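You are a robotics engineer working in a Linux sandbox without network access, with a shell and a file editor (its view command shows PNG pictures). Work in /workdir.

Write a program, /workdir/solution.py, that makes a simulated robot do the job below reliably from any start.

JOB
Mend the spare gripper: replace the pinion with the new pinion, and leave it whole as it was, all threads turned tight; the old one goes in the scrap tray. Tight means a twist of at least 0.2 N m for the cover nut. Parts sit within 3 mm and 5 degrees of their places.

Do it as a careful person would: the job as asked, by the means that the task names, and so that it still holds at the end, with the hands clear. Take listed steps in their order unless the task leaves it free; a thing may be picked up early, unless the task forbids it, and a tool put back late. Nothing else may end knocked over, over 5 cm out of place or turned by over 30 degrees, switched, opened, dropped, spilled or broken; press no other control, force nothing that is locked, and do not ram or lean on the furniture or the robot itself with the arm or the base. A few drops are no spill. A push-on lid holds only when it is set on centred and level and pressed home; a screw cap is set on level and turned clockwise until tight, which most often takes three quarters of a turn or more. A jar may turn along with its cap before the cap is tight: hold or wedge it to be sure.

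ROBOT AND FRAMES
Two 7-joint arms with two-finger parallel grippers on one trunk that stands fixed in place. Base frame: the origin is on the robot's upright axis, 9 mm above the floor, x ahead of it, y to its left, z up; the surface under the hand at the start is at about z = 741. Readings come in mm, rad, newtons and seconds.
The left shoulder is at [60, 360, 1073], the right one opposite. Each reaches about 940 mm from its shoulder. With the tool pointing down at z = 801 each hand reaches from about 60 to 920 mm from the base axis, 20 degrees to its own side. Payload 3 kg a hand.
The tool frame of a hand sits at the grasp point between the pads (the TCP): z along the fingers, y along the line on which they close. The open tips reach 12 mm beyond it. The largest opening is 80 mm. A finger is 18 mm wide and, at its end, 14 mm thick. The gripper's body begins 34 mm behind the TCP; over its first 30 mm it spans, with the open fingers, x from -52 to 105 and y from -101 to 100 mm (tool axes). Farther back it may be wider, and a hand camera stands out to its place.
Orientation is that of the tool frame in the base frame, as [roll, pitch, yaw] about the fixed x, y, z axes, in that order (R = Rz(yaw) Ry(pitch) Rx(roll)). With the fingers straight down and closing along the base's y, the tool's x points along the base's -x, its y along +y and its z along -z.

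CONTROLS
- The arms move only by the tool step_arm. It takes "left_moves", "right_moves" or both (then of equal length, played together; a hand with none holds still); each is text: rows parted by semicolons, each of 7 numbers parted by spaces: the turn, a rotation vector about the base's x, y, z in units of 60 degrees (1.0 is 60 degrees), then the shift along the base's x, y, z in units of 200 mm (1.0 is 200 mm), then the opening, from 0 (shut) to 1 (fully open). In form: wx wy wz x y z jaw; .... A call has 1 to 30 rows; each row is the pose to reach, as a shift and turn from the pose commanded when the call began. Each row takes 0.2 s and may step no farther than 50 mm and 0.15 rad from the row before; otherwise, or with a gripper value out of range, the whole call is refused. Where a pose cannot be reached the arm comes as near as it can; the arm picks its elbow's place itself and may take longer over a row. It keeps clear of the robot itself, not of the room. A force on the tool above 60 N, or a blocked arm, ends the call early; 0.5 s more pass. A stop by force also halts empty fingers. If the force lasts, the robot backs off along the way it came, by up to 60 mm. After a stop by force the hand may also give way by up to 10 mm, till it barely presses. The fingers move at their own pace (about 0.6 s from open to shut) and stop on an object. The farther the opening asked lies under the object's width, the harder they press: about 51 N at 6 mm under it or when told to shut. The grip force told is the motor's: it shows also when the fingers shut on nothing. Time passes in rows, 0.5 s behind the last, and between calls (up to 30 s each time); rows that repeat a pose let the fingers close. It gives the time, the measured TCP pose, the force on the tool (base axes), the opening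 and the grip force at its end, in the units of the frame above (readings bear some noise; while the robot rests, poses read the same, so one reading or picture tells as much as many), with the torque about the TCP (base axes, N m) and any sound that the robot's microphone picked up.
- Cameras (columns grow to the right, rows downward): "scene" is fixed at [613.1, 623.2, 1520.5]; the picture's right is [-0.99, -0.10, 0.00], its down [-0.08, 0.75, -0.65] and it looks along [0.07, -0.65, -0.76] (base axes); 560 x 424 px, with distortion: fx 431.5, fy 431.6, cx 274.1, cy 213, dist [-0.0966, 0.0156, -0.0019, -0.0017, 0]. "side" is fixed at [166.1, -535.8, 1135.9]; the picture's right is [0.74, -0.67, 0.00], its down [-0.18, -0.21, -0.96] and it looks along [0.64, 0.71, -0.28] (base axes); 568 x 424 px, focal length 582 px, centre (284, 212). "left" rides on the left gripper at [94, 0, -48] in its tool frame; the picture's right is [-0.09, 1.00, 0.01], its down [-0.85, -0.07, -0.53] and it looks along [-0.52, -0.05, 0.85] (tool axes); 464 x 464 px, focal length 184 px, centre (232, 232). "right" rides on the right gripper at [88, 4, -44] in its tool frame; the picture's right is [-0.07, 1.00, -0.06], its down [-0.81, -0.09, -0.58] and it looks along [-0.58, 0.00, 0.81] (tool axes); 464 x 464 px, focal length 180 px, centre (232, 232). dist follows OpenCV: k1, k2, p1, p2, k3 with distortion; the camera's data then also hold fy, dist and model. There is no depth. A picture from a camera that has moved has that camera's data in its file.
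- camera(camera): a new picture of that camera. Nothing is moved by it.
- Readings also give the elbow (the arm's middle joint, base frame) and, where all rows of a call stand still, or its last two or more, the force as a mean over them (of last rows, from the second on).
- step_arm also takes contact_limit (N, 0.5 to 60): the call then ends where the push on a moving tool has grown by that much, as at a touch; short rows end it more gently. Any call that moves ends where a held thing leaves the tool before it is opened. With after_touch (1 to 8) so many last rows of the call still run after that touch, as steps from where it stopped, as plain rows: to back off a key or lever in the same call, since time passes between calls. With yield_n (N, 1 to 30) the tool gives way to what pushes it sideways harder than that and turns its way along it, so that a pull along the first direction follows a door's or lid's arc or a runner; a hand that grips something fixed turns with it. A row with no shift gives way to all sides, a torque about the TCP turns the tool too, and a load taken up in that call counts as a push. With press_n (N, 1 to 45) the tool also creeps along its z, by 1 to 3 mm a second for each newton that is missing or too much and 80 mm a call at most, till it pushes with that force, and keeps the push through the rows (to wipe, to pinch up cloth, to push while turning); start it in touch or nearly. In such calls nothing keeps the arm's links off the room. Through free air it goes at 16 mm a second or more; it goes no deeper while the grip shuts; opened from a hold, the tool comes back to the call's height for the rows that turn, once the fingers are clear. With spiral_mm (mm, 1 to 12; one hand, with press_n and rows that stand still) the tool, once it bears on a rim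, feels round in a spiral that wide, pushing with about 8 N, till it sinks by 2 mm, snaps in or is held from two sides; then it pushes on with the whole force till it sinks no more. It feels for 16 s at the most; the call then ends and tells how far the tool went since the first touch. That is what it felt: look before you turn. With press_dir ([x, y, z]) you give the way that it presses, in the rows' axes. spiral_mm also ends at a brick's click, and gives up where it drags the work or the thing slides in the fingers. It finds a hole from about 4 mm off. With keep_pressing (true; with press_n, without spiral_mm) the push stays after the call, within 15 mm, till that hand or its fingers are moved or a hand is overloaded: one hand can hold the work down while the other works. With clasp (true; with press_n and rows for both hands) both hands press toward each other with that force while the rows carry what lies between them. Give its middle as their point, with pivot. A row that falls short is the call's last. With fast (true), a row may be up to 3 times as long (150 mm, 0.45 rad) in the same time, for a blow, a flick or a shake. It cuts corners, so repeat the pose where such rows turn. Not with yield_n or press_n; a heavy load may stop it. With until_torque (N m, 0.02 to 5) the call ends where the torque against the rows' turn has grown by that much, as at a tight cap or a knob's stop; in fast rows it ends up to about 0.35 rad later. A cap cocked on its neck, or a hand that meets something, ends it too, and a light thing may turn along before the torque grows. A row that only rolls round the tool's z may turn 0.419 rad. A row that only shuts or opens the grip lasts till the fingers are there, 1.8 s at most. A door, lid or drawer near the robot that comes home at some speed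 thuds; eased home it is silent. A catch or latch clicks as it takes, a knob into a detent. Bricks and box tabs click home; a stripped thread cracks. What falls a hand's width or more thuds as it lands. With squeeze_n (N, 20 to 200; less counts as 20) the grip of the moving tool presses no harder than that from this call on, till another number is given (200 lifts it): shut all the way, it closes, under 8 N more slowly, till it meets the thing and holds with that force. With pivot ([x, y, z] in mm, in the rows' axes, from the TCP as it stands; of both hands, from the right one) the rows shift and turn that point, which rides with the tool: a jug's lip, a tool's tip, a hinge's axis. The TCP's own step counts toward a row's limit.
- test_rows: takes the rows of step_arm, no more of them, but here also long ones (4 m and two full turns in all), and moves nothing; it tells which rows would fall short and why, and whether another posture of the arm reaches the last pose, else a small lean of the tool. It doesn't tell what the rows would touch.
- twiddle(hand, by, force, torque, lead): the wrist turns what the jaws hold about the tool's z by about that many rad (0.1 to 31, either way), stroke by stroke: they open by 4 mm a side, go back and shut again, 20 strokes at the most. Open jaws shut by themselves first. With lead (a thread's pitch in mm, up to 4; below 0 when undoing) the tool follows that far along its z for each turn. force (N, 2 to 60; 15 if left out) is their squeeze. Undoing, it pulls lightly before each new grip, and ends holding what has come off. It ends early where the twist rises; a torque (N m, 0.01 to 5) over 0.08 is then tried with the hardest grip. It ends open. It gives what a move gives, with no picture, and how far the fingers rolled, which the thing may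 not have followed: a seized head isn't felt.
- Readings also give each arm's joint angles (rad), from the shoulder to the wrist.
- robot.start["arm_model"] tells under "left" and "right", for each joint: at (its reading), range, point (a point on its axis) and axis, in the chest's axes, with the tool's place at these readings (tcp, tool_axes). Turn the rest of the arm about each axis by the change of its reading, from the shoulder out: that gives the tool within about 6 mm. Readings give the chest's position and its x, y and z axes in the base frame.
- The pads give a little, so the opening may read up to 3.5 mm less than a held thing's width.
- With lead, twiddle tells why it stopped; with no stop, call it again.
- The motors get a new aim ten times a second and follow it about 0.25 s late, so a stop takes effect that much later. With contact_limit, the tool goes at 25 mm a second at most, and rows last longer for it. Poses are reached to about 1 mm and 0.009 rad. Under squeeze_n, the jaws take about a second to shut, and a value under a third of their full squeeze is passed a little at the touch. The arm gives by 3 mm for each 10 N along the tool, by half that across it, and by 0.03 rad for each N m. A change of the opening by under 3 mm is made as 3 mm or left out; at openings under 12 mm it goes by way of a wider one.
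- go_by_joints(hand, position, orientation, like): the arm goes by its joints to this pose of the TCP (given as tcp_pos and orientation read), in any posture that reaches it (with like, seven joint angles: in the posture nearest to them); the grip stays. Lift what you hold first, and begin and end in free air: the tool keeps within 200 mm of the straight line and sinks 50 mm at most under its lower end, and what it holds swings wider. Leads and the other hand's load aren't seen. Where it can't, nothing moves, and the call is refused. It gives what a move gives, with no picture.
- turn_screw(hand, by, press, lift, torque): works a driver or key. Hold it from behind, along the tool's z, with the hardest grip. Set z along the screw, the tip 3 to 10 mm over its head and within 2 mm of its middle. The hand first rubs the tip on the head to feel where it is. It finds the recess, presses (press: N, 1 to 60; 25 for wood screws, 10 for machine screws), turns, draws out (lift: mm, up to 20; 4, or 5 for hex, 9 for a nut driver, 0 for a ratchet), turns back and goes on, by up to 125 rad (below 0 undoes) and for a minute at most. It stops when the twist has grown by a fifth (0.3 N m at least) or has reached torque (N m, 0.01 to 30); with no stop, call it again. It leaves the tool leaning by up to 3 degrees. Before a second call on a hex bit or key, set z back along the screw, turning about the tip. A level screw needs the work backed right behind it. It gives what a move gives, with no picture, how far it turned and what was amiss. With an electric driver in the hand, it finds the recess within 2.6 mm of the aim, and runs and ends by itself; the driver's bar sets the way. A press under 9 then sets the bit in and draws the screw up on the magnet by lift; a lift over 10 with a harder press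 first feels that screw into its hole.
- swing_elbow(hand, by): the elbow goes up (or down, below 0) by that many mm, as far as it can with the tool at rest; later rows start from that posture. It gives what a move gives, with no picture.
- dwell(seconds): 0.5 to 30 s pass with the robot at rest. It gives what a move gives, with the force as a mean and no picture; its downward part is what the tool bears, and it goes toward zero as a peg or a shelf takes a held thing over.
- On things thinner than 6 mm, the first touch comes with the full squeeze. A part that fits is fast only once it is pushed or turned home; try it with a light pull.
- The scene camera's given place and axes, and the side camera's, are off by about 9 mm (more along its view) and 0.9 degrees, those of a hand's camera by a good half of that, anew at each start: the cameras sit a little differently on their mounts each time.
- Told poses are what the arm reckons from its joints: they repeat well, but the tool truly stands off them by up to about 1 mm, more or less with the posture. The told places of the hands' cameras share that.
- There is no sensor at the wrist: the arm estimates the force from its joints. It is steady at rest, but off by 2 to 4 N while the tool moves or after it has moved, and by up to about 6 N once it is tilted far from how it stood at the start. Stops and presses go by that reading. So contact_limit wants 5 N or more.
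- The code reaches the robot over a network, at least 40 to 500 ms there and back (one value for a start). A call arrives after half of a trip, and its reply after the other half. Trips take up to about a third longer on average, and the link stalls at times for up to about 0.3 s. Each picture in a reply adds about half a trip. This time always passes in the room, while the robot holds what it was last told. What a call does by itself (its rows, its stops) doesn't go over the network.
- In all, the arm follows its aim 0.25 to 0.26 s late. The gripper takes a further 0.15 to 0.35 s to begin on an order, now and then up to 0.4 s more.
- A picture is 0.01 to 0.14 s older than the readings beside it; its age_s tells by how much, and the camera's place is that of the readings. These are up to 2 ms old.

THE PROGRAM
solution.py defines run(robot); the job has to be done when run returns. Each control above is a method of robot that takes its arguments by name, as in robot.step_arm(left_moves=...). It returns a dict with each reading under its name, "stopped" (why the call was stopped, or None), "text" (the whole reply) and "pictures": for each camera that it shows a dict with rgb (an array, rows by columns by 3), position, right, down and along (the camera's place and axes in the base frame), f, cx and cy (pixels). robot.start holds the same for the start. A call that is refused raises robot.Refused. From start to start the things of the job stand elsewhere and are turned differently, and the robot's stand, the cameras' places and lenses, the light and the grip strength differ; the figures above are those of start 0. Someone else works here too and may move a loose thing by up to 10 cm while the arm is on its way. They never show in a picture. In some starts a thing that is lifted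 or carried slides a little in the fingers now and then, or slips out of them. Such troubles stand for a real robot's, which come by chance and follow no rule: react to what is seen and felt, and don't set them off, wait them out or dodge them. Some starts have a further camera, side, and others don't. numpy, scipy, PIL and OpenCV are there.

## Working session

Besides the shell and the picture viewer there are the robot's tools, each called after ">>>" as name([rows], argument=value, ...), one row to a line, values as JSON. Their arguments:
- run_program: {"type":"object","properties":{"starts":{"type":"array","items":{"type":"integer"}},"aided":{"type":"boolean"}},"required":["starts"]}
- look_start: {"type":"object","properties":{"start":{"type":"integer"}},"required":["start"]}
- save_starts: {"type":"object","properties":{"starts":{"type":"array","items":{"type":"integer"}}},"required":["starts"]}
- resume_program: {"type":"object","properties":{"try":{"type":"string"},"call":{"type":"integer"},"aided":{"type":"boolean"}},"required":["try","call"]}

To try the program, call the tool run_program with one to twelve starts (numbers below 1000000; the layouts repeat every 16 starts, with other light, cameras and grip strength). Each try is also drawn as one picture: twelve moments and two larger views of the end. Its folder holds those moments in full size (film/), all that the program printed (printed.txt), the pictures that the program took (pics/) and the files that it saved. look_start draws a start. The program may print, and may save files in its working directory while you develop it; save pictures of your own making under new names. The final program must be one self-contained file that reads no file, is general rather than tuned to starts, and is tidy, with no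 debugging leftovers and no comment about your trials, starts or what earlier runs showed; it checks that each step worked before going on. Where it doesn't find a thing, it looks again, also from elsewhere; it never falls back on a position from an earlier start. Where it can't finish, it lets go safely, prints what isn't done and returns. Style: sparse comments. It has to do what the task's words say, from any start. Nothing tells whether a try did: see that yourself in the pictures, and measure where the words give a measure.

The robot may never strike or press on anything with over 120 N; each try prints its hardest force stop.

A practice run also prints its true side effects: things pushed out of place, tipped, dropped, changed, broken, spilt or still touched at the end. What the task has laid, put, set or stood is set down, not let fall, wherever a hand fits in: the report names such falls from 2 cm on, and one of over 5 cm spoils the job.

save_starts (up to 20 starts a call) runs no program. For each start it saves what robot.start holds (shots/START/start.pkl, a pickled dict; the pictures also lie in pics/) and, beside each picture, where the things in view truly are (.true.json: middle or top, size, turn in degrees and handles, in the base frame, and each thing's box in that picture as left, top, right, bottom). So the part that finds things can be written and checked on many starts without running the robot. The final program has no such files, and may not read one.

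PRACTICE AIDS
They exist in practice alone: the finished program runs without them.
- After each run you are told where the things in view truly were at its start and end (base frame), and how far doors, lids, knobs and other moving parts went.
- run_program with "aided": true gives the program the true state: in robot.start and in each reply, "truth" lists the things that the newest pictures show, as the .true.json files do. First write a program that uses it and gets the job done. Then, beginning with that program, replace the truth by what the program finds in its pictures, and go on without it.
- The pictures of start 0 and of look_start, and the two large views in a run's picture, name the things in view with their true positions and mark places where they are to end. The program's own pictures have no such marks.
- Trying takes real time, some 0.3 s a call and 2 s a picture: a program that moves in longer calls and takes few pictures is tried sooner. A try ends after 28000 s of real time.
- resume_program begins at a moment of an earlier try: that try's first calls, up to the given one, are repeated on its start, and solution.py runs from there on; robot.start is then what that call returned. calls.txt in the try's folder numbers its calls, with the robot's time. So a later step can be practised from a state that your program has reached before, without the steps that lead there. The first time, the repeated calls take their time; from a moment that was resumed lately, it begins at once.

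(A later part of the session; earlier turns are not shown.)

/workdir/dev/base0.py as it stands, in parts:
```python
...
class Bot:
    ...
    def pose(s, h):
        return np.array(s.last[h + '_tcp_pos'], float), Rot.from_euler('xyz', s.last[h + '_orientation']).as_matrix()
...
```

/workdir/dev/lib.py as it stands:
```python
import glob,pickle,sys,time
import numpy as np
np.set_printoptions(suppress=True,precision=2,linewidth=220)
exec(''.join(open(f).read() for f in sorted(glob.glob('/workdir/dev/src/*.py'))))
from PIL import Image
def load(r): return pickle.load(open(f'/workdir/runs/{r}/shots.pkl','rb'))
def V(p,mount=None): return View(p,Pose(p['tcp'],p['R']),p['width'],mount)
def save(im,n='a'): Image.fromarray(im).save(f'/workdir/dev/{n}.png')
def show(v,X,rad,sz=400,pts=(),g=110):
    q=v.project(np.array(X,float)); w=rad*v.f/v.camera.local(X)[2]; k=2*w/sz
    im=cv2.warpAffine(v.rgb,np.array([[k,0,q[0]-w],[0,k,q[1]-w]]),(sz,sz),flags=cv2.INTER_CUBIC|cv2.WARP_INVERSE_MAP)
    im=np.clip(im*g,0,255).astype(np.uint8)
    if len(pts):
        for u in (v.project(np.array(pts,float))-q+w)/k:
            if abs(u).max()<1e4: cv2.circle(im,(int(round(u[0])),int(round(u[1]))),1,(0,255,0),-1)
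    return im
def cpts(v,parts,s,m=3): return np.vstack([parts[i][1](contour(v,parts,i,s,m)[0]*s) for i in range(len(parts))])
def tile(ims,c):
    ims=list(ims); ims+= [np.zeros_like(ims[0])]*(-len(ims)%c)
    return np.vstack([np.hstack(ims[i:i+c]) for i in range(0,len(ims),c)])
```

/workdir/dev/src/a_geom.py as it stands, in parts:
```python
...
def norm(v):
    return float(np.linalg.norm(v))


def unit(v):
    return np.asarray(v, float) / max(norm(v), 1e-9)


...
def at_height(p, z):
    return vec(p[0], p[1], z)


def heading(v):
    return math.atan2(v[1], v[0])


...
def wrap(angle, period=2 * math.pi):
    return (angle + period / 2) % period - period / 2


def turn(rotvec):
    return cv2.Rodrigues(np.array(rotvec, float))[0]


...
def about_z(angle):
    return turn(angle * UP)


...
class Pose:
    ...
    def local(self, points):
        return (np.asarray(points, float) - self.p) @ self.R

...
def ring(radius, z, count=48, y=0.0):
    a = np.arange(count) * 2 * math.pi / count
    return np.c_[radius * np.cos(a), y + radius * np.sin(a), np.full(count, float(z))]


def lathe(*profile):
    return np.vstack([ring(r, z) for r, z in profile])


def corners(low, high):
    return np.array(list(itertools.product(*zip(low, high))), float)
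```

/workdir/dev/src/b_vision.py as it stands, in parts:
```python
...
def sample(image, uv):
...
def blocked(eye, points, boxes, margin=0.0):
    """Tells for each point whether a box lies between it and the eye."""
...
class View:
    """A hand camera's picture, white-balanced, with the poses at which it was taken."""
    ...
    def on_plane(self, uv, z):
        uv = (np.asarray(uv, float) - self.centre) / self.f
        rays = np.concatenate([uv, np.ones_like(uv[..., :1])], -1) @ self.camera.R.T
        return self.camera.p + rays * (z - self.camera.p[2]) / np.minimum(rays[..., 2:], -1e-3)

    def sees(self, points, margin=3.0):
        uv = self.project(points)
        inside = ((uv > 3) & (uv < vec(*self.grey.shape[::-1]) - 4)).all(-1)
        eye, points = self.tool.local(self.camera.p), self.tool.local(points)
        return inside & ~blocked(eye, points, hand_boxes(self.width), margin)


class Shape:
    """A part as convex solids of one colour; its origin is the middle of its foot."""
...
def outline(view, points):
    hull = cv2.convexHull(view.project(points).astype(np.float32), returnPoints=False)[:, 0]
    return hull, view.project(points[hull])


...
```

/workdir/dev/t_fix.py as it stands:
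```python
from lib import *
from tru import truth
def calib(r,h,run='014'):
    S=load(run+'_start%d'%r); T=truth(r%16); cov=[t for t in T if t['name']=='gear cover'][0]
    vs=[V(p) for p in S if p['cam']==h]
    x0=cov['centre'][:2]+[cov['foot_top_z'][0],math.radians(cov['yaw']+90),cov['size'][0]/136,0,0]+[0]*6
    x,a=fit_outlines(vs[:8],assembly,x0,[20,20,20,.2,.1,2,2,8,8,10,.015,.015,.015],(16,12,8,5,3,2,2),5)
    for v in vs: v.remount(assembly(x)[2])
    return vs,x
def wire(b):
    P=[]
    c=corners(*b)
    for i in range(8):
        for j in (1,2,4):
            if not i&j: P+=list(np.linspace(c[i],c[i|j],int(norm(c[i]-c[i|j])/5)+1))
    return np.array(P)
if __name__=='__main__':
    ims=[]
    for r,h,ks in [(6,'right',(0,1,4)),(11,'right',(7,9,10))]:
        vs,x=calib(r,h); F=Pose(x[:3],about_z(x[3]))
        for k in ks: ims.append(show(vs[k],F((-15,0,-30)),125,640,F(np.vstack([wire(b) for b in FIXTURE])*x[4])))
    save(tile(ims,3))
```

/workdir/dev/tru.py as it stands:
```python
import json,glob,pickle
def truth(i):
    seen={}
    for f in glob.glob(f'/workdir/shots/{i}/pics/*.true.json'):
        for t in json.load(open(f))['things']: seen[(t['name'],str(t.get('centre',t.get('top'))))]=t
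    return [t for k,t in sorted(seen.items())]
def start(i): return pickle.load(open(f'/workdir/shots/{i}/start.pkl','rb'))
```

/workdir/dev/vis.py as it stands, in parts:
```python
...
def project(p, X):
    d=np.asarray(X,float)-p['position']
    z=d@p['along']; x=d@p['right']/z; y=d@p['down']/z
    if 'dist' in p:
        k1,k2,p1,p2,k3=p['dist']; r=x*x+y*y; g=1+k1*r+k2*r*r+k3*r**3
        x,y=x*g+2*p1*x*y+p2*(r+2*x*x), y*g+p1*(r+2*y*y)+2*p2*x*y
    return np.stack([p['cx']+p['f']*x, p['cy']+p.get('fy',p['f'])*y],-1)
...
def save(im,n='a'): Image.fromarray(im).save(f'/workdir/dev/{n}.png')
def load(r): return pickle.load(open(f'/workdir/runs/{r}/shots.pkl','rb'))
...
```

View /workdir/dev/a.png

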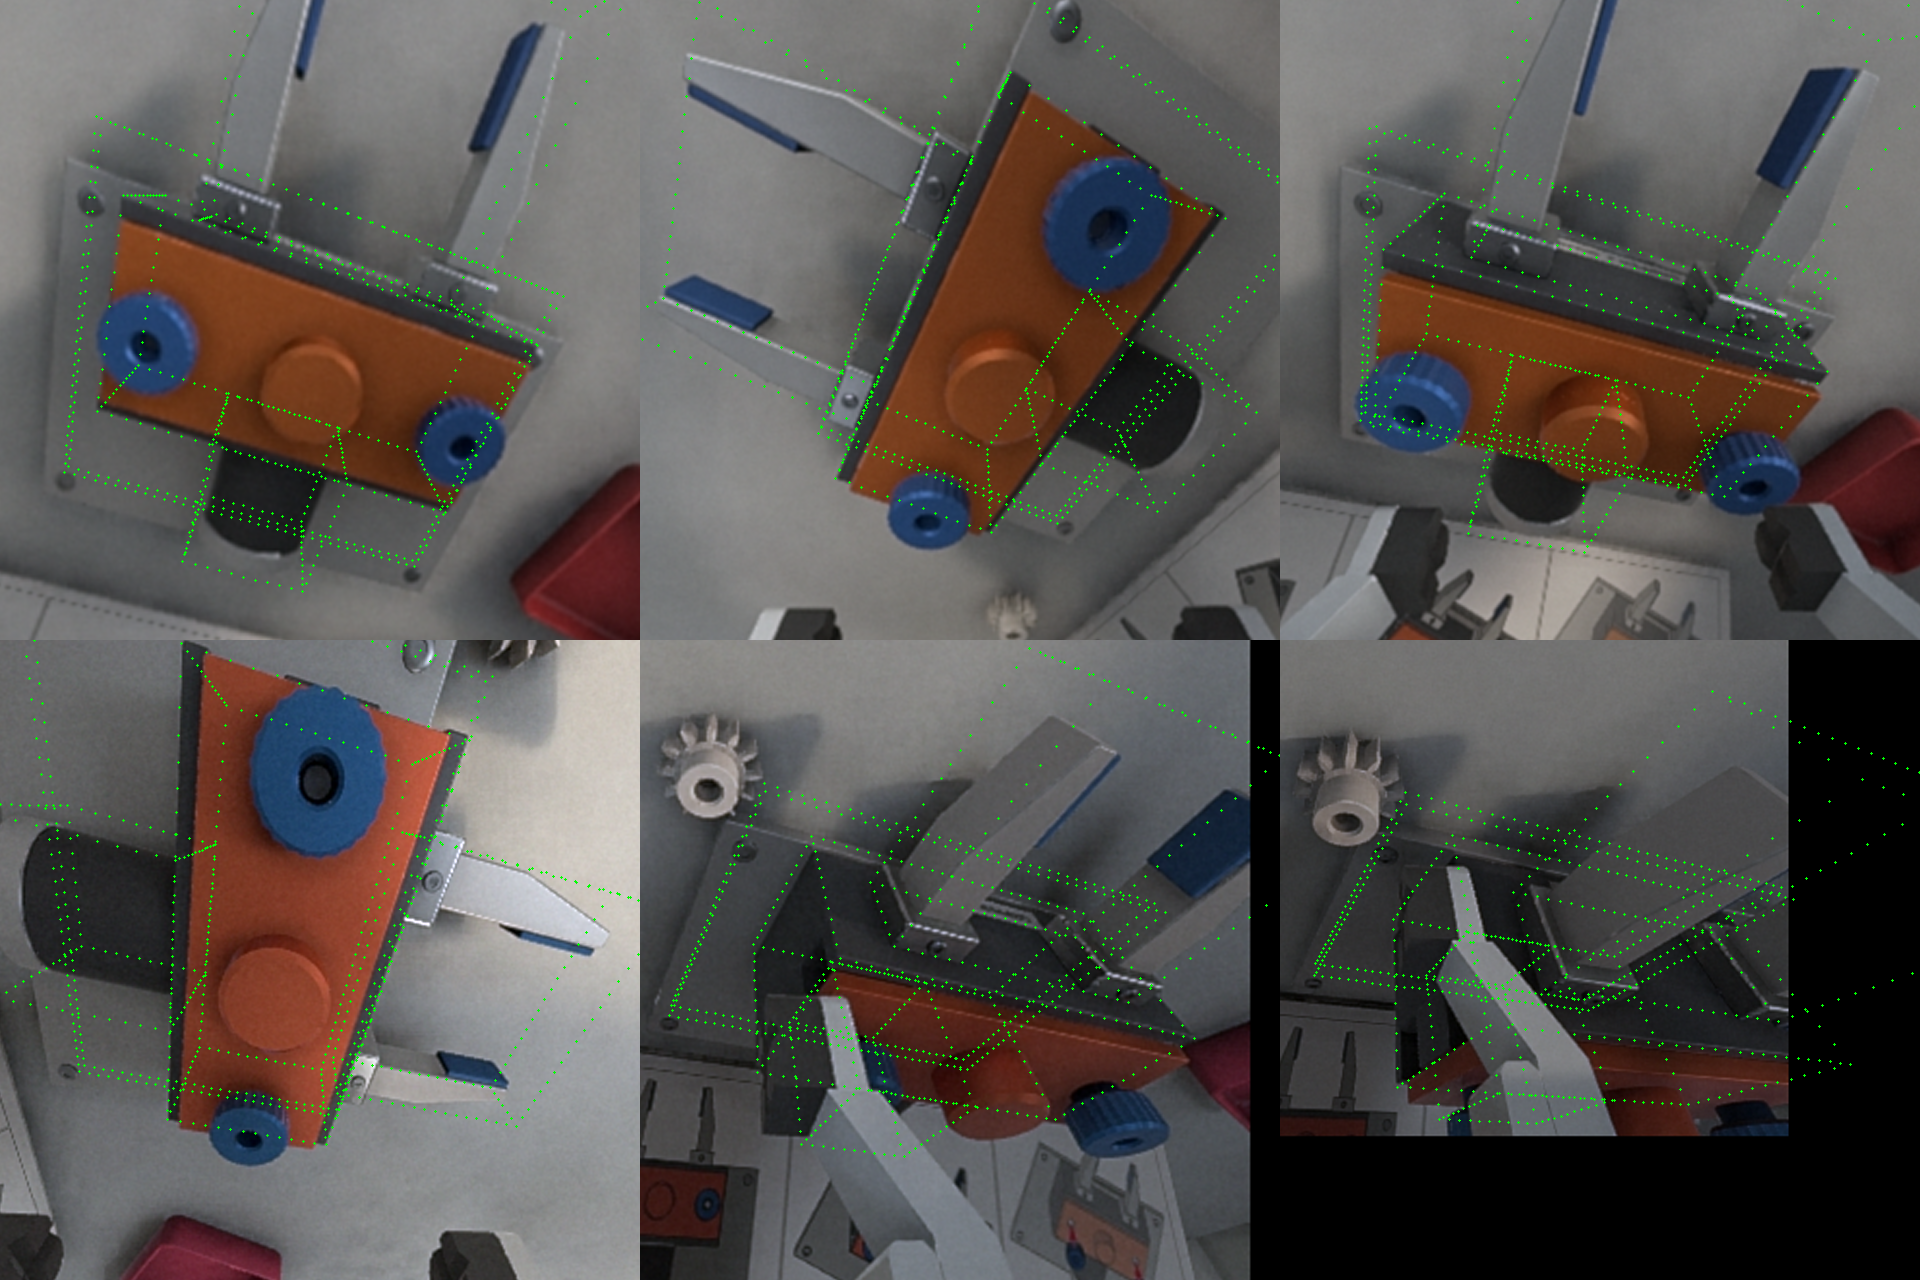

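```bash
cd /workdir/dev; cat > t.py <<'E'
from t_fix import *
vs,x=calib(6,'right'); F=Pose(x[:3],about_z(x[3])); s=x[4]
def uv(k,u):
    v=vs[k]; X=F((-15,0,-30)); q=v.project(X); w=125*v.f/v.camera.local(X)[2]; return q-w+np.array(u)*2*w/640
def tri(*obs):
    A=np.zeros((3,3)); b=np.zeros(3)
    for k,u in obs:
        v=vs[k]; d=unit(v.on_plane(uv(k,u),700)-v.camera.p); M=np.eye(3)-np.outer(d,d); A+=M; b+=M@v.camera.p
    return F.local(np.linalg.solve(A,b))/s
print('tip',tri((0,(555,28)),(1,(20,302)),(4,(588,72))))
print('block',tri((0,(203,176)),(1,(296,135)),(4,(190,220))))
print('screw',tri((0,(90,200)),(1,(396,20)),(4,(87,204))))
print('wall',tri((0,(122,198)),(1,(370,72)),(4,(103,252))))
for u in [(66,158),(48,492),(432,593),(556,338)]: print(F.local(vs[0].on_plane(uv(0,u),F.p[2]-54*s))/s)
ims=[]
P=np.vstack([np.c_[np.full(48,xx),ring(r,0)[:,:2]+(0,-27)] for xx,r in[(80,24),(86,24)]])
for k in (0,1,7): ims.append(show(vs[k],F((60,0,-30)),60,400,F(P*s)))
save(tile(ims,3))
E
python3 t.py
```

```text
tip [-88.21   6.24  45.93]
block [-52.72  -8.74  61.55]
screw [-68.48   6.74 193.16]
wall [-63.17   0.97 153.9 ]
[ -34.54 -104.07  -54.  ]
[ 109.17 -101.79  -54.  ]
[109.5  112.95 -54.  ]
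[-34.59 101.78 -54.  ]
```

View /workdir/dev/a.png

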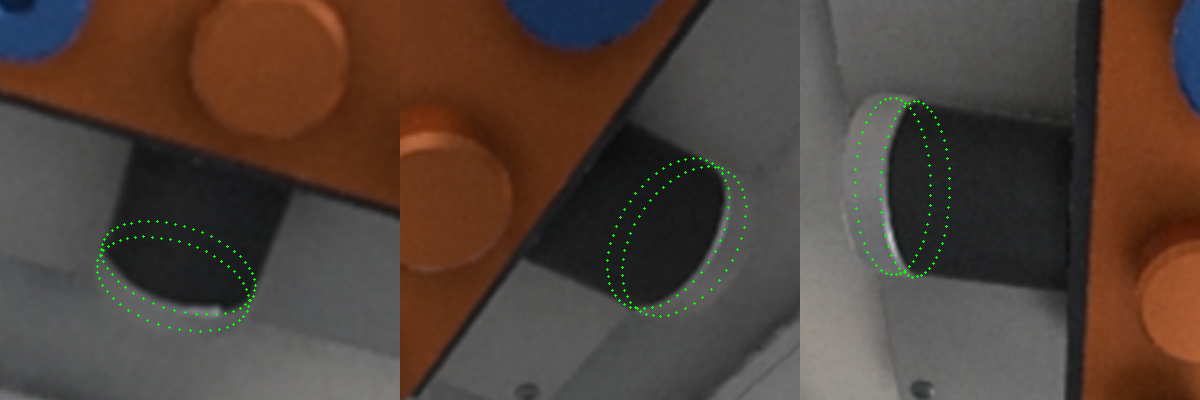

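```bash
cd /workdir/dev; python3 - <<'E'
s=open('t.py').read().split("print('tip'")[0]
exec(s)
print('tip',tri((0,(555,28)),(1,(46,78)),(4,(580,70))))
print('tip outer',tri((0,(565,32)),(1,(50,54)),(4,(598,76))))
print('block',tri((0,(497,286)),(1,(296,135)),(4,(508,312))))
print('wall',tri((0,(537,347)),(1,(370,72)),(4,(548,372))))
E
```

```text
tip [-106.82   32.47  -11.44]
tip outer [-107.37   37.24  -12.87]
block [-45.7   50.13  -8.22]
wall [-33.86  69.12   0.37]
```

```bash
cd /workdir/dev; cat > src/c_parts.py <<'E'


# ---------------------------------------------------------------- the parts, at scale 1

DECK = 60.0          # the cover's seat above the table
PLATE = 5.3          # the cover's thickness
STUD = 52.0          # the studs' distance from the shaft
STUD_TOP = 12.7      # heights are from the cover's seat
NUT_SEAT = 5.8
PINION_SEAT = -13.5
SHAFT_TOP = 5.5
PITCH = 1.25
TOOTH = math.pi / 6
TEETH_TOP, HUB_TOP, HUB, BORE, TIP = 11.5, 23.0, 9.5, 4.1, 17.4

COVER = Shape("warm", [corners((-28, -68, 0), (28, 68, PLATE)), lathe((16, PLATE), (16, 20), (14, 22))])
NUT = Shape("blue", [lathe((13.1, 4.8), (14.05, 5.8), (14.05, 15.1), (12.8, 16.4)), lathe((7.5, 0), (7.5, 4.8))])
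PINION = Shape("warm", [lathe((TIP, 0), (TIP, TEETH_TOP)), lathe((HUB, TEETH_TOP), (HUB, HUB_TOP))])
FIXTURE = [(vec(*low), vec(*high)) for low, high in (
    ((-34, -69, -60), (34, 69, 0)), ((-35, -105, -60), (110, 105, -54)), ((34, -27, -60), (90, 27, 0)),
    ((-109, -48, -40), (-34, -27, -11)), ((-109, 27, -40), (-34, 48, -11)), ((-47, -51, -45), (-34, 51, -8)))]


def assembly(x):
    """The closed gripper from its place, yaw, scale, the nuts' lifts and the camera's mount."""
    frame, scale = Pose(x[:3], about_z(x[3])), x[4]
    nuts = [(NUT, frame * Pose((0, side * STUD * scale, NUT_SEAT * scale + lift)))
            for side, lift in zip((-1, 1), x[5:7])]
    return [(COVER, frame)] + nuts, scale, Pose(x[7:10], turn(x[10:13]))


def blobs(view, mask, z):
    """Patches of a mask as (place on the plane z, diameter in mm, pixels)."""
    count, labels, stats, centres = cv2.connectedComponentsWithStats(mask.astype(np.uint8))
    found = []
    for i in range(1, count):
        if stats[i, cv2.CC_STAT_AREA] >= 10:
            place = view.on_plane(centres[i], z)
            q = view.camera.local(place)
            area = stats[i, cv2.CC_STAT_AREA] * (q[2] / view.f) ** 2 * abs(q[2]) / norm(q)
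            found.append((place, 2 * math.sqrt(area / math.pi), np.argwhere(labels == i)[:, ::-1]))
    return found


def spot_gripper(view, z):
    """Pairs of blue nuts with an orange cover between them, as (size in the picture, middle, yaw)."""
    nuts = [place for place, size, _ in blobs(view, view.colour["blue"] > 0.5, z) if 17 < size < 42]
    found = []
    for a, b in itertools.combinations(nuts, 2):
        if 80 < norm(a - b) < 130:
            across = np.cross(unit(b - a), UP)
            patch = np.array([[a + (b - a) * t + across * w - 8 * UP for t in np.linspace(0.3, 0.7, 7)]
                              for w in (-12, 0, 12)])
            if sample(view.colour["warm"], view.project(patch)).mean() > 0.85:
                size = norm(view.project(a) - view.project(b))
                found.append((size, (a + b) / 2, wrap(heading(across), math.pi)))
    return found


def plan_view(view, image, middle, half, step):
    """The image as seen from above on the plane of middle, and the places of its cells."""
    ticks = np.arange(-half, half + step / 2, step)
    places = middle + np.stack(np.meshgrid(ticks, ticks, [0.0], indexing="ij"), -1)[:, :, 0]
    return sample(image, view.project(places)), places


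def roughness(grey):
    """High at corners and small details, low on bare ground and along plain edges."""
    level = np.log(cv2.GaussianBlur(grey, (0, 0), 0.8) + 0.1)
    a, b = np.gradient(level)
    aa, ab, bb = (cv2.GaussianBlur(m, (0, 0), 2.0) for m in (a * a, a * b, b * b))
    return np.sqrt(np.maximum((aa + bb) / 2 - np.sqrt(((aa - bb) / 2) ** 2 + ab ** 2), 0))


def spot_small_things(views, middle, half, visible):
    """Places on the plane of middle where all views show a small thing on bare ground, the clearest first."""
    step = 2.0
    radius = np.hypot(*np.mgrid[-22:23, -22:23]) * step
    kernels = [(radius < 14).astype(np.float32), ((radius > 30) & (radius < 44)).astype(np.float32)]
    scores = []
    for view in views:
        grey, places = plan_view(view, view.grey, middle, half, step)
        seen = visible(view, places).astype(np.float32)
        rough = roughness(grey) * seen
        cover = [cv2.filter2D(seen, -1, k / k.sum()) for k in kernels]
        inner, outer = (cv2.filter2D(rough, -1, k / k.sum()) / np.maximum(c, 0.05) for k, c in zip(kernels, cover))
        scores.append(np.where((cover[0] > 0.5) & (cover[1] > 0.3), inner / (outer + 0.004), np.inf))
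    scores = np.sort(scores, axis=0)
    score = np.where(np.isfinite(scores[1]), scores[0], 0)
    peaks = np.argwhere((score == ndimage.maximum_filter(score, 21)) & (score > 1.8))
    return sorted(((score[i, j], places[i, j]) for i, j in peaks), key=lambda peak: -peak[0])


def spot_tray(view, z, others):
    """The largest red patch of a tray's size as (pose, half sizes), or None."""
    mask = cv2.morphologyEx((view.colour["warm"] > 0.5).astype(np.uint8), cv2.MORPH_OPEN, np.ones((3, 3)))
    for points in others:
        cv2.fillConvexPoly(mask, np.int32(np.clip(outline(view, points)[1], -4000, 4000)), 0)
    for _, size, pixels in sorted(blobs(view, mask, z), key=lambda blob: -len(blob[2])):
        (x, y), sides, angle = cv2.minAreaRect(view.on_plane(pixels, z)[:, :2].astype(np.float32))
        if size > 70 and 75 < min(sides) < 150 and 100 < max(sides) < 175:
            return Pose((x, y, z), about_z(math.radians(angle))), vec(*sides) / 2
    return None


class PinionPattern:
    """Pairs of points on a standing pinion, of which the first is the brighter."""

    def __init__(self):
        teeth = np.vstack([ring(r, TEETH_TOP, 12) for r in (12.5, 14, 15.5)])
        flanks = [teeth @ about_z(side * 0.4 * TOOTH) for side in (-1, 1)]
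        self.bright = np.vstack([ring(BORE + 1.4, HUB_TOP - 0.5, 36), ring(HUB - 1.2, HUB_TOP - 0.3, 36), teeth, teeth])
        self.dark = np.vstack([ring(BORE - 1, HUB_TOP - 0.5, 36), ring(HUB + 0.9, HUB_TOP - 0.3, 36)] + flanks)
        self.group = np.repeat([0, 1, 2], [36, 36, 72])

    def contrasts(self, view, pose, scale, weights):
        uv = view.project(pose(np.array([self.bright, self.dark]) * scale))
        level = ndimage.map_coordinates(view.grey, [uv[..., 1], uv[..., 0]], order=1, mode="nearest")
        return weights @ np.clip(np.log((level[0] + 0.1) / (level[1] + 0.1)), -0.3, 0.8)

    def weights(self, view, pose, scale):
        eye = pose.local(view.camera.p) / scale
        seen = view.sees(pose(self.bright * scale), 0.0)
        for z in np.linspace(TEETH_TOP + 2, HUB_TOP, 5):
            passing = self.bright + (eye - self.bright) * (z - TEETH_TOP) / max(eye[2] - TEETH_TOP, 1)
            seen &= (self.group < 2) | (np.hypot(passing[:, 0], passing[:, 1]) > HUB + 1.5)
        rows = np.array([seen & (self.group == g) for g in range(3)], float)
        return rows / np.maximum(rows.sum(1, keepdims=True), 12)


PATTERN = PinionPattern()


def fit_standing_pinion(views, guess, scale, reach=12.0):
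    """Pose of a pinion standing near guess, and the contrasts of its bore, hub and teeth."""
    radius = np.hypot(*np.mgrid[-26:27, -26:27]) * 0.5 / scale
    zones = [radius < 3, (radius > 5.3) & (radius < 8.6), (radius > 10.3) & (radius < 12)]
    kernel = sum(w * zone / zone.sum() for w, zone in zip((-0.6, 1, -0.4), zones))
    score = 0
    for view in views:
        grey, places = plan_view(view, view.grey, guess + UP * (HUB_TOP - 0.5) * scale, reach + 13, 0.5)
        score = score + cv2.filter2D(np.log(grey + 0.1), -1, kernel)[26:-26, 26:-26]
    foot = at_height(places[26:-26, 26:-26][np.unravel_index(score.argmax(), score.shape)], guess[2])
    weights = [PATTERN.weights(view, Pose(foot), scale) for view in views]

    def pose_of(x):
        return Pose(foot + (x[0], x[1], 0), about_z(x[2] / 14))

    def contrasts(x):
        return np.mean([PATTERN.contrasts(v, pose_of(x), scale, w) for v, w in zip(views, weights)], axis=0)

    x = max((vec(0, 0, 14 * TOOTH * k) for k in np.arange(-0.5, 0.5, 0.1)), key=lambda x: contrasts(x)[2])
    x = climb(lambda x: contrasts(x) @ (0.5, 1, 1), x)
    return pose_of(x), contrasts(x)


def climb(score, start, size=0.5):
    simplex = np.vstack([start, start + size * np.eye(len(start))])
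    options = {"initial_simplex": simplex, "xatol": 0.02, "fatol": 1e-4, "maxfev": 150 * len(start)}
    return minimize(lambda x: -score(x), start, method="Nelder-Mead", options=options).x
E
cat > t2.py <<'E'
from t_fix import *
from tru import start
for i in range(32):
    s=start(i); T=truth(i); cov=[t for t in T if t['name']=='gear cover'][0]; out=[]
    for h in ('left','right'):
        v=View(s['pictures'][h],Pose(s[h+'_tcp_pos'],Rotation.from_euler('xyz',s[h+'_orientation']).as_matrix()),80)
        out.append([(round(a),np.round(m-cov['centre'])[:2].tolist(),round(math.degrees(y)-cov['yaw']-90)) for a,m,y in spot_gripper(v,826)])
    if i%4==0 or not all(len(o)==1 for o in out): print(i,out)
for r in [0,1,3,5,6,9,10,11]:
    vs,x=calib(r,'right'); F=Pose(x[:3],about_z(x[3])); s=x[4]; S=[p for p in load('014_start%d'%r) if p['cam']=='right']
    tz=x[2]-60*s
    t=[t for t in S[11]['truth']+S[8]['truth'] if t['name']=='new pinion'][0]
    vis=lambda v,P: v.sees(P,5)&~blocked(F.local(v.camera.p)/s,F.local(P)/s,FIXTURE+[(vec(-30,-70,0),vec(30,70,25)),(vec(-35,-105,-60),vec(110,105,-46))],5)
    t0=time.time(); c=spot_small_things([vs[0],vs[8],vs[11]],vec(600,-200,tz+14),330,vis)
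    print(r,[(round(float(a),1),np.round(p-t['centre'])[:2].tolist()) for a,p in c[:4]],'%.1fs'%(time.time()-t0))
    for ks in [(8,9),(8,),(9,),(10,)]:
        P,c=fit_standing_pinion([vs[k] for k in ks],vec(t['centre'][0]+4,t['centre'][1]-3,tz),s)
        print('     ',ks,(P.p-t['centre'])[:2],'%.1f'%math.degrees(wrap(P.yaw-math.radians(t['yaw']),TOOTH)),c)
E
python3 t2.py
```

```text
0 [[(49, [-2.0, 0.0], 0)], [(61, [-1.0, -11.0], 0)]]
4 [[(72, [3.0, -5.0], 0)], [(53, [0.0, -0.0], 2)]]
8 [[(57, [-0.0, 5.0], 1)], [(62, [1.0, -1.0], 0)]]
12 [[(49, [-10.0, 4.0], 0)], [(42, [5.0, -12.0], 0)]]
15 [[], [(56, [2.0, 12.0], 0)]]
16 [[(67, [0.0, 8.0], 0)], []]
17 [[], [(45, [3.0, -2.0], 0)]]
20 [[(67, [-0.0, -1.0], 1)], [(64, [-2.0, -13.0], 0)]]
24 [[(58, [-2.0, 5.0], -1)], [(63, [2.0, 0.0], 0)]]
28 [[(47, [-2.0, -5.0], -1)], [(58, [-5.0, -10.0], 0)]]
29 [[], [(59, [-6.0, -5.0], -1)]]
0 [(5.2, [-1.0, -3.0]), (2.0, [125.0, 115.0]), (2.0, [21.0, 157.0])] 0.6s
      (8, 9) [-1.03 -0.29] 0.1 [0.69 0.28 0.24]
      (8,) [-1.07 -0.48] 0.1 [0.68 0.29 0.22]
      (9,) [-0.94 -0.06] 0.5 [0.7  0.27 0.28]
      (10,) [-0.68 -0.38] -0.8 [0.63 0.2  0.23]
1 [(7.3, [-3.0, -2.0]), (1.8, [301.0, 434.0])] 0.5s
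      (8, 9) [-0.17 -0.52] -1.6 [0.8 0.4 0.4]
      (8,) [-0.1  -0.57] -2.0 [0.8  0.38 0.35]
      (9,) [-0.27 -0.43] -1.3 [0.8  0.41 0.45]
      (10,) [ 0.06 -0.54] -2.4 [0.77 0.32 0.39]
3 [(1.8, [64.0, 222.0])] 0.5s
      (8, 9) [ 9.18 -7.22] -4.3 [0. 0. 0.]
      (8,) [12.59 -9.06] 9.1 [0.01 0.   0.01]
      (9,) [13.8   8.74] 8.6 [0.   0.   0.01]
      (10,) [0.13 0.67] -0.9 [0.77 0.23 0.35]
5 [(6.5, [-1.0, 0.0]), (2.6, [71.0, 4.0]), (2.3, [167.0, 102.0]), (2.2, [147.0, 30.0])] 0.5s
      (8, 9) [-0.31  0.06] 0.7 [0.78 0.34 0.35]
      (8,) [-0.39  0.11] -0.2 [0.78 0.33 0.34]
      (9,) [-0.31  0.03] 1.1 [0.79 0.34 0.36]
      (10,) [-0.2   0.31] -0.2 [0.74 0.25 0.3 ]
6 [(4.8, [1.0, -1.0]), (2.3, [117.0, -21.0])] 0.5s
      (8, 9) [0.22 0.28] -0.0 [0.76 0.28 0.36]
      (8,) [0.19 0.83] -0.2 [0.79 0.24 0.38]
      (9,) [ 0.15 -0.14] -0.4 [0.77 0.33 0.39]
      (10,) [ 0.63 -0.15] -0.5 [0.69 0.32 0.36]
9 [(2.0, [180.0, 62.0])] 0.5s
      (8, 9) [ 1.95 -3.47] 14.3 [0.01 0.   0.  ]
      (8,) [10.05 -9.71] -0.7 [0. 0. 0.]
      (9,) [ 1.15 -5.22] -14.9 [0.01 0.01 0.01]
      (10,) [-0.16 -0.59] -0.4 [0.75 0.29 0.46]
10 [(7.2, [-2.0, 1.0]), (2.5, [176.0, 193.0]), (2.1, [138.0, 49.0])] 0.5s
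      (8, 9) [ 0.6  -0.51] 0.2 [0.79 0.28 0.34]
      (8,) [ 0.57 -0.39] 0.6 [0.79 0.26 0.27]
      (9,) [ 0.58 -0.63] -0.2 [0.8  0.3  0.42]
      (10,) [ 0.59 -0.99] -1.3 [0.79 0.09 0.32]
11 [(5.5, [1.0, 0.0]), (2.1, [253.0, 190.0])] 0.5s
      (8, 9) [0.03 0.2 ] -0.4 [0.8  0.48 0.48]
      (8,) [-0.04  0.11] 0.4 [0.8  0.45 0.45]
      (9,) [0.06 0.32] -1.3 [0.79 0.5  0.52]
      (10,) [0.19 0.53] -1.2 [0.74 0.53 0.44]
```

```bash
cd /workdir; ls; ls dev dev/src; cat dev/src/a_geom.py dev/src/b_vision.py
```

```text
dev
pics
runs
shots
solution.py
start0
dev:
a.png
base0.py
cal.pkl
lib.py
m_scene0.png
m_scene1.png
m_side0.png
m_side1.png
mont.py
src
t.py
t2.py
t_dims.py
t_fix.py
tru.py
vis.py

dev/src:
a_geom.py
b_vision.py
c_parts.py
"""Replace the pinion of the spare gripper and close it up again. Lengths are in mm."""
import itertools
import math

import cv2
import numpy as np
from scipy import ndimage
from scipy.optimize import minimize
from scipy.spatial.transform import Rotation

UP = np.array([0.0, 0.0, 1.0])
FLIP = np.diag([-1.0, 1.0, -1.0])


class Failed(Exception):
    """A step cannot be finished."""


class Dropped(Exception):
    """The held part has left the fingers."""


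# ---------------------------------------------------------------- geometry

def vec(*values):
    return np.array(values, float)


def norm(v):
    return float(np.linalg.norm(v))


def unit(v):
    return np.asarray(v, float) / max(norm(v), 1e-9)


def flat(v):
    return vec(v[0], v[1], 0)


def at_height(p, z):
    return vec(p[0], p[1], z)


def heading(v):
    return math.atan2(v[1], v[0])


def toward(angle):
    return vec(math.cos(angle), math.sin(angle), 0)


def wrap(angle, period=2 * math.pi):
    return (angle + period / 2) % period - period / 2


def turn(rotvec):
    return cv2.Rodrigues(np.array(rotvec, float))[0]


def turn_of(R):
    return Rotation.from_matrix(R).as_rotvec()


def about_z(angle):
    return turn(angle * UP)


def between(a, b):
    """The shortest turn that takes direction a to direction b."""
    axis = np.cross(a, b)
    return turn(unit(axis) * math.atan2(norm(axis), a @ b))


def downward(yaw):
    """Fingers down; at yaw 0 the jaws close along y and the camera is on the robot's side."""
    return about_z(yaw) @ FLIP


class Pose:
    def __init__(self, p=(0, 0, 0), R=None):
        self.p = np.array(p, float)
        self.R = np.eye(3) if R is None else R

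    def __call__(self, points):
        return np.asarray(points, float) @ self.R.T + self.p

    def __mul__(self, other):
        return Pose(self(other.p), self.R @ other.R)

    def inverse(self):
        return Pose(-self.p @ self.R, self.R.T)

    def local(self, points):
        return (np.asarray(points, float) - self.p) @ self.R

    def shifted(self, shift):
        return Pose(self.p + shift, self.R)

    @property
    def yaw(self):
        return math.atan2(-self.R[0, 1], self.R[1, 1])

    @property
    def tilt(self):
        return math.acos(np.clip(self.R[2, 2], -1, 1))


def ring(radius, z, count=48, y=0.0):
    a = np.arange(count) * 2 * math.pi / count
    return np.c_[radius * np.cos(a), y + radius * np.sin(a), np.full(count, float(z))]


def lathe(*profile):
    return np.vstack([ring(r, z) for r, z in profile])


def corners(low, high):
    return np.array(list(itertools.product(*zip(low, high))), float)


# ---------------------------------------------------------------- pictures

def ramp(x, low, high):
    return np.clip((x - low) / (high - low), 0, 1).astype(np.float32)


def sample(image, uv):
    uv = np.asarray(uv, np.float32)
    shape = uv.shape[:-1]
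    if uv.ndim != 3:
        uv = uv.reshape(-1, shape[-1] if shape else 1, 2)
    out = cv2.remap(image, uv[..., 0], uv[..., 1], cv2.INTER_LINEAR, borderMode=cv2.BORDER_REPLICATE)
    return out.reshape(shape + image.shape[2:])


def hand_boxes(width):
    """The fingers and the palm as boxes in the tool frame."""
    boxes = [(vec(-33, -102, -110), vec(33, 102, -34))]
    for low, high in (((-9, 0, -10), (9, 14, 12)), ((-10, 5, -22), (10, 21, -10)), ((-11, 3, -34), (11, 27, -22))):
        low, high = vec(*low) + (0, width / 2, 0), vec(*high) + (0, width / 2, 0)
        boxes += [(low, high), (vec(low[0], -high[1], low[2]), vec(high[0], -low[1], high[2]))]
    return boxes


def blocked(eye, points, boxes, margin=0.0):
    """Tells for each point whether a box lies between it and the eye."""
    rays = points - eye
    rays = np.where(np.abs(rays) < 1e-6, 1e-6, rays)
    hit = np.zeros(points.shape[:-1], bool)
    for low, high in boxes:
        a, b = (low - margin - eye) / rays, (high + margin - eye) / rays
        hit |= np.maximum(np.minimum(a, b).max(-1), 0) < np.minimum(np.maximum(a, b).min(-1), 1)
    return hit


class View:
    """A hand camera's picture, white-balanced, with the poses at which it was taken."""

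    def __init__(self, picture, tool, width, mount=None):
        rgb = picture["rgb"].astype(np.float32)
        coarse = cv2.blur(rgb, (5, 5))[::4, ::4].reshape(-1, 3) + 1
        rgb /= np.median(coarse / coarse.mean(1, keepdims=True), axis=0) * np.median(coarse.mean(1))
        self.rgb = rgb
        self.grey = rgb.mean(2)
        r, g, b = cv2.split(cv2.GaussianBlur(rgb, (0, 0), 0.7))
        self.hue = np.arctan2(1.732 * (g - b), 2 * r - g - b)
        self.warmth = (r - np.minimum(g, b)) / (r + np.minimum(g, b) + 0.15)
        self.colour = {"blue": ramp((b - r) / (b + r + 0.15), 0.10, 0.22), "warm": ramp(self.warmth, 0.24, 0.40)}
        axes = np.array([picture[k] for k in ("right", "down", "along")], float).T
        self.told = Pose(picture["position"], Rotation.from_matrix(axes).as_matrix())
        self.f = float(picture["f"])
        self.centre = vec(picture["cx"], picture["cy"]) - 0.5
        self.tool, self.width = tool, width
        self.remount(mount)

    def remount(self, mount):
        self.camera = self.told * (mount or Pose())

    def project(self, points):
        q = self.camera.local(points)
        return self.centre + self.f * q[..., :2] / np.maximum(q[..., 2:], 1.0)

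    def on_plane(self, uv, z):
        uv = (np.asarray(uv, float) - self.centre) / self.f
        rays = np.concatenate([uv, np.ones_like(uv[..., :1])], -1) @ self.camera.R.T
        return self.camera.p + rays * (z - self.camera.p[2]) / np.minimum(rays[..., 2:], -1e-3)

    def sees(self, points, margin=3.0):
        uv = self.project(points)
        inside = ((uv > 3) & (uv < vec(*self.grey.shape[::-1]) - 4)).all(-1)
        eye, points = self.tool.local(self.camera.p), self.tool.local(points)
        return inside & ~blocked(eye, points, hand_boxes(self.width), margin)


class Shape:
    """A part as convex solids of one colour; its origin is the middle of its foot."""

    def __init__(self, colour, solids):
        self.colour, self.solids = colour, solids
        self.points = np.vstack(solids)


def outline(view, points):
    hull = cv2.convexHull(view.project(points).astype(np.float32), returnPoints=False)[:, 0]
    return hull, view.project(points[hull])


def depth_inside(polygon, uv):
    edge = np.roll(polygon, -1, 0) - polygon
    normal = np.c_[edge[:, 1], -edge[:, 0]] / (np.linalg.norm(edge, axis=1, keepdims=True) + 1e-9)
    return ((polygon * normal).sum(1) - uv @ normal.T).min(1)


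def contour(view, parts, index, scale, margin):
    """Visible points (in the part's frame) of a part's silhouette and their outward normals in the picture."""
    shape, pose = parts[index]
    hulls = [[outline(view, p(solid * scale)) for solid in s.solids] for s, p in parts]
    points, normals = [], []
    for k, (solid, (order, polygon)) in enumerate(zip(shape.solids, hulls[index])):
        edge = np.roll(polygon, -1, 0) - polygon
        length = np.linalg.norm(edge, axis=1) + 1e-9
        ends = np.cumsum(length)
        along = np.linspace(0, ends[-1], int(np.clip(ends[-1] / 2, 16, 140)), endpoint=False)
        i = np.searchsorted(ends, along)
        rest = ((ends[i] - along) / length[i])[:, None]
        point = rest * solid[order[i]] + (1 - rest) * solid[np.roll(order, -1)[i]]
        world = pose(point * scale)
        uv, keep = view.project(world), view.sees(world, margin)
        for j, others in enumerate(hulls):
            for m, (_, other) in enumerate(others):
                if (j, m) != (index, k):
                    middle = parts[j][1](parts[j][0].solids[m].mean(0) * scale)
                    in_front = middle[2] > pose.p[2] and (j == index or middle[2] > world[:, 2].min() - 5)
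                    if j == index or in_front:
                        keep &= depth_inside(other, uv) < -1.5
        points.append(point[keep])
        normals.append((np.c_[edge[i, 1], -edge[i, 0]] / length[i, None])[keep])
    return np.vstack(points), np.vstack(normals)


def find_edges(view, colour, uv, normals, span):
    """How far along each normal the colour ends, and whether it does."""
    steps = np.arange(-span - 2, span + 2.01, 0.5)
    share = sample(view.colour[colour], uv[:, None] + normals[:, None] * steps[:, None])
    drop = (share[:, :-8] + share[:, 2:-6] - share[:, 6:-2] - share[:, 8:]) / 2
    best = (drop - 0.2 * np.abs(steps[4:-4]) / span).argmax(1)
    offset = steps[4:-4][best]
    fine = np.linspace(-2, 2, 9)
    for _ in range(2):
        rgb = sample(view.rgb, uv[:, None] + normals[:, None] * (offset[:, None] + fine)[..., None])
        slope = np.maximum((np.diff(rgb, axis=1) * (rgb[:, -1:] - rgb[:, :1])).sum(2), 0) ** 2 + 1e-12
        offset = offset + slope @ (fine[1:] - 0.25) / slope.sum(1)
    return offset, drop[np.arange(len(uv)), best] > 0.55


def fit_outlines(views, model, start, spread, spans=(12, 8, 5, 3, 2, 2), margin=3.0):
    """Fits model(x) -> (parts, scale, mount) to colour edges; gives x and the share of edges that agree."""
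    start, spread = np.array(start, float), np.array(spread, float)
    x, agree = start.copy(), 0.0

    def place(values):
        parts, scale, mount = model(values)
        if mount is not None:
            for view in views:
                view.remount(mount)
        return parts, scale

    def misfit(values):
        parts, scale = place(values)
        return np.concatenate([(view.project(parts[i][1](points * scale)) * normals).sum(1) - goal
                               for view, i, points, normals, goal in matches])

    for span in spans:
        parts, scale = place(x)
        matches, total = [], 0
        for view, i in itertools.product(views, range(len(parts))):
            points, normals = contour(view, parts, i, scale, margin)
            if len(points):
                uv = view.project(parts[i][1](points * scale))
                offset, ok = find_edges(view, parts[i][0].colour, uv, normals, span)
                matches.append((view, i, points[ok], normals[ok], ((uv * normals).sum(1) + offset)[ok]))
                total += len(points)
        if sum(len(m[2]) for m in matches) < 12:
            return x, 0.0
        for _ in range(3):
            error = misfit(x)
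            slopes = np.array([(misfit(x + d * 1e-3) - error) * 1e3 for d in np.diag(spread)])
            weighted = slopes / (1 + (error / (0.25 * span)) ** 2) / span ** 2
            x -= spread * np.linalg.solve(weighted @ slopes.T + np.eye(len(x)), weighted @ error + (x - start) / spread)
        agree = float((np.abs(misfit(x)) < 1.0).sum()) / total
    return x, agree
```

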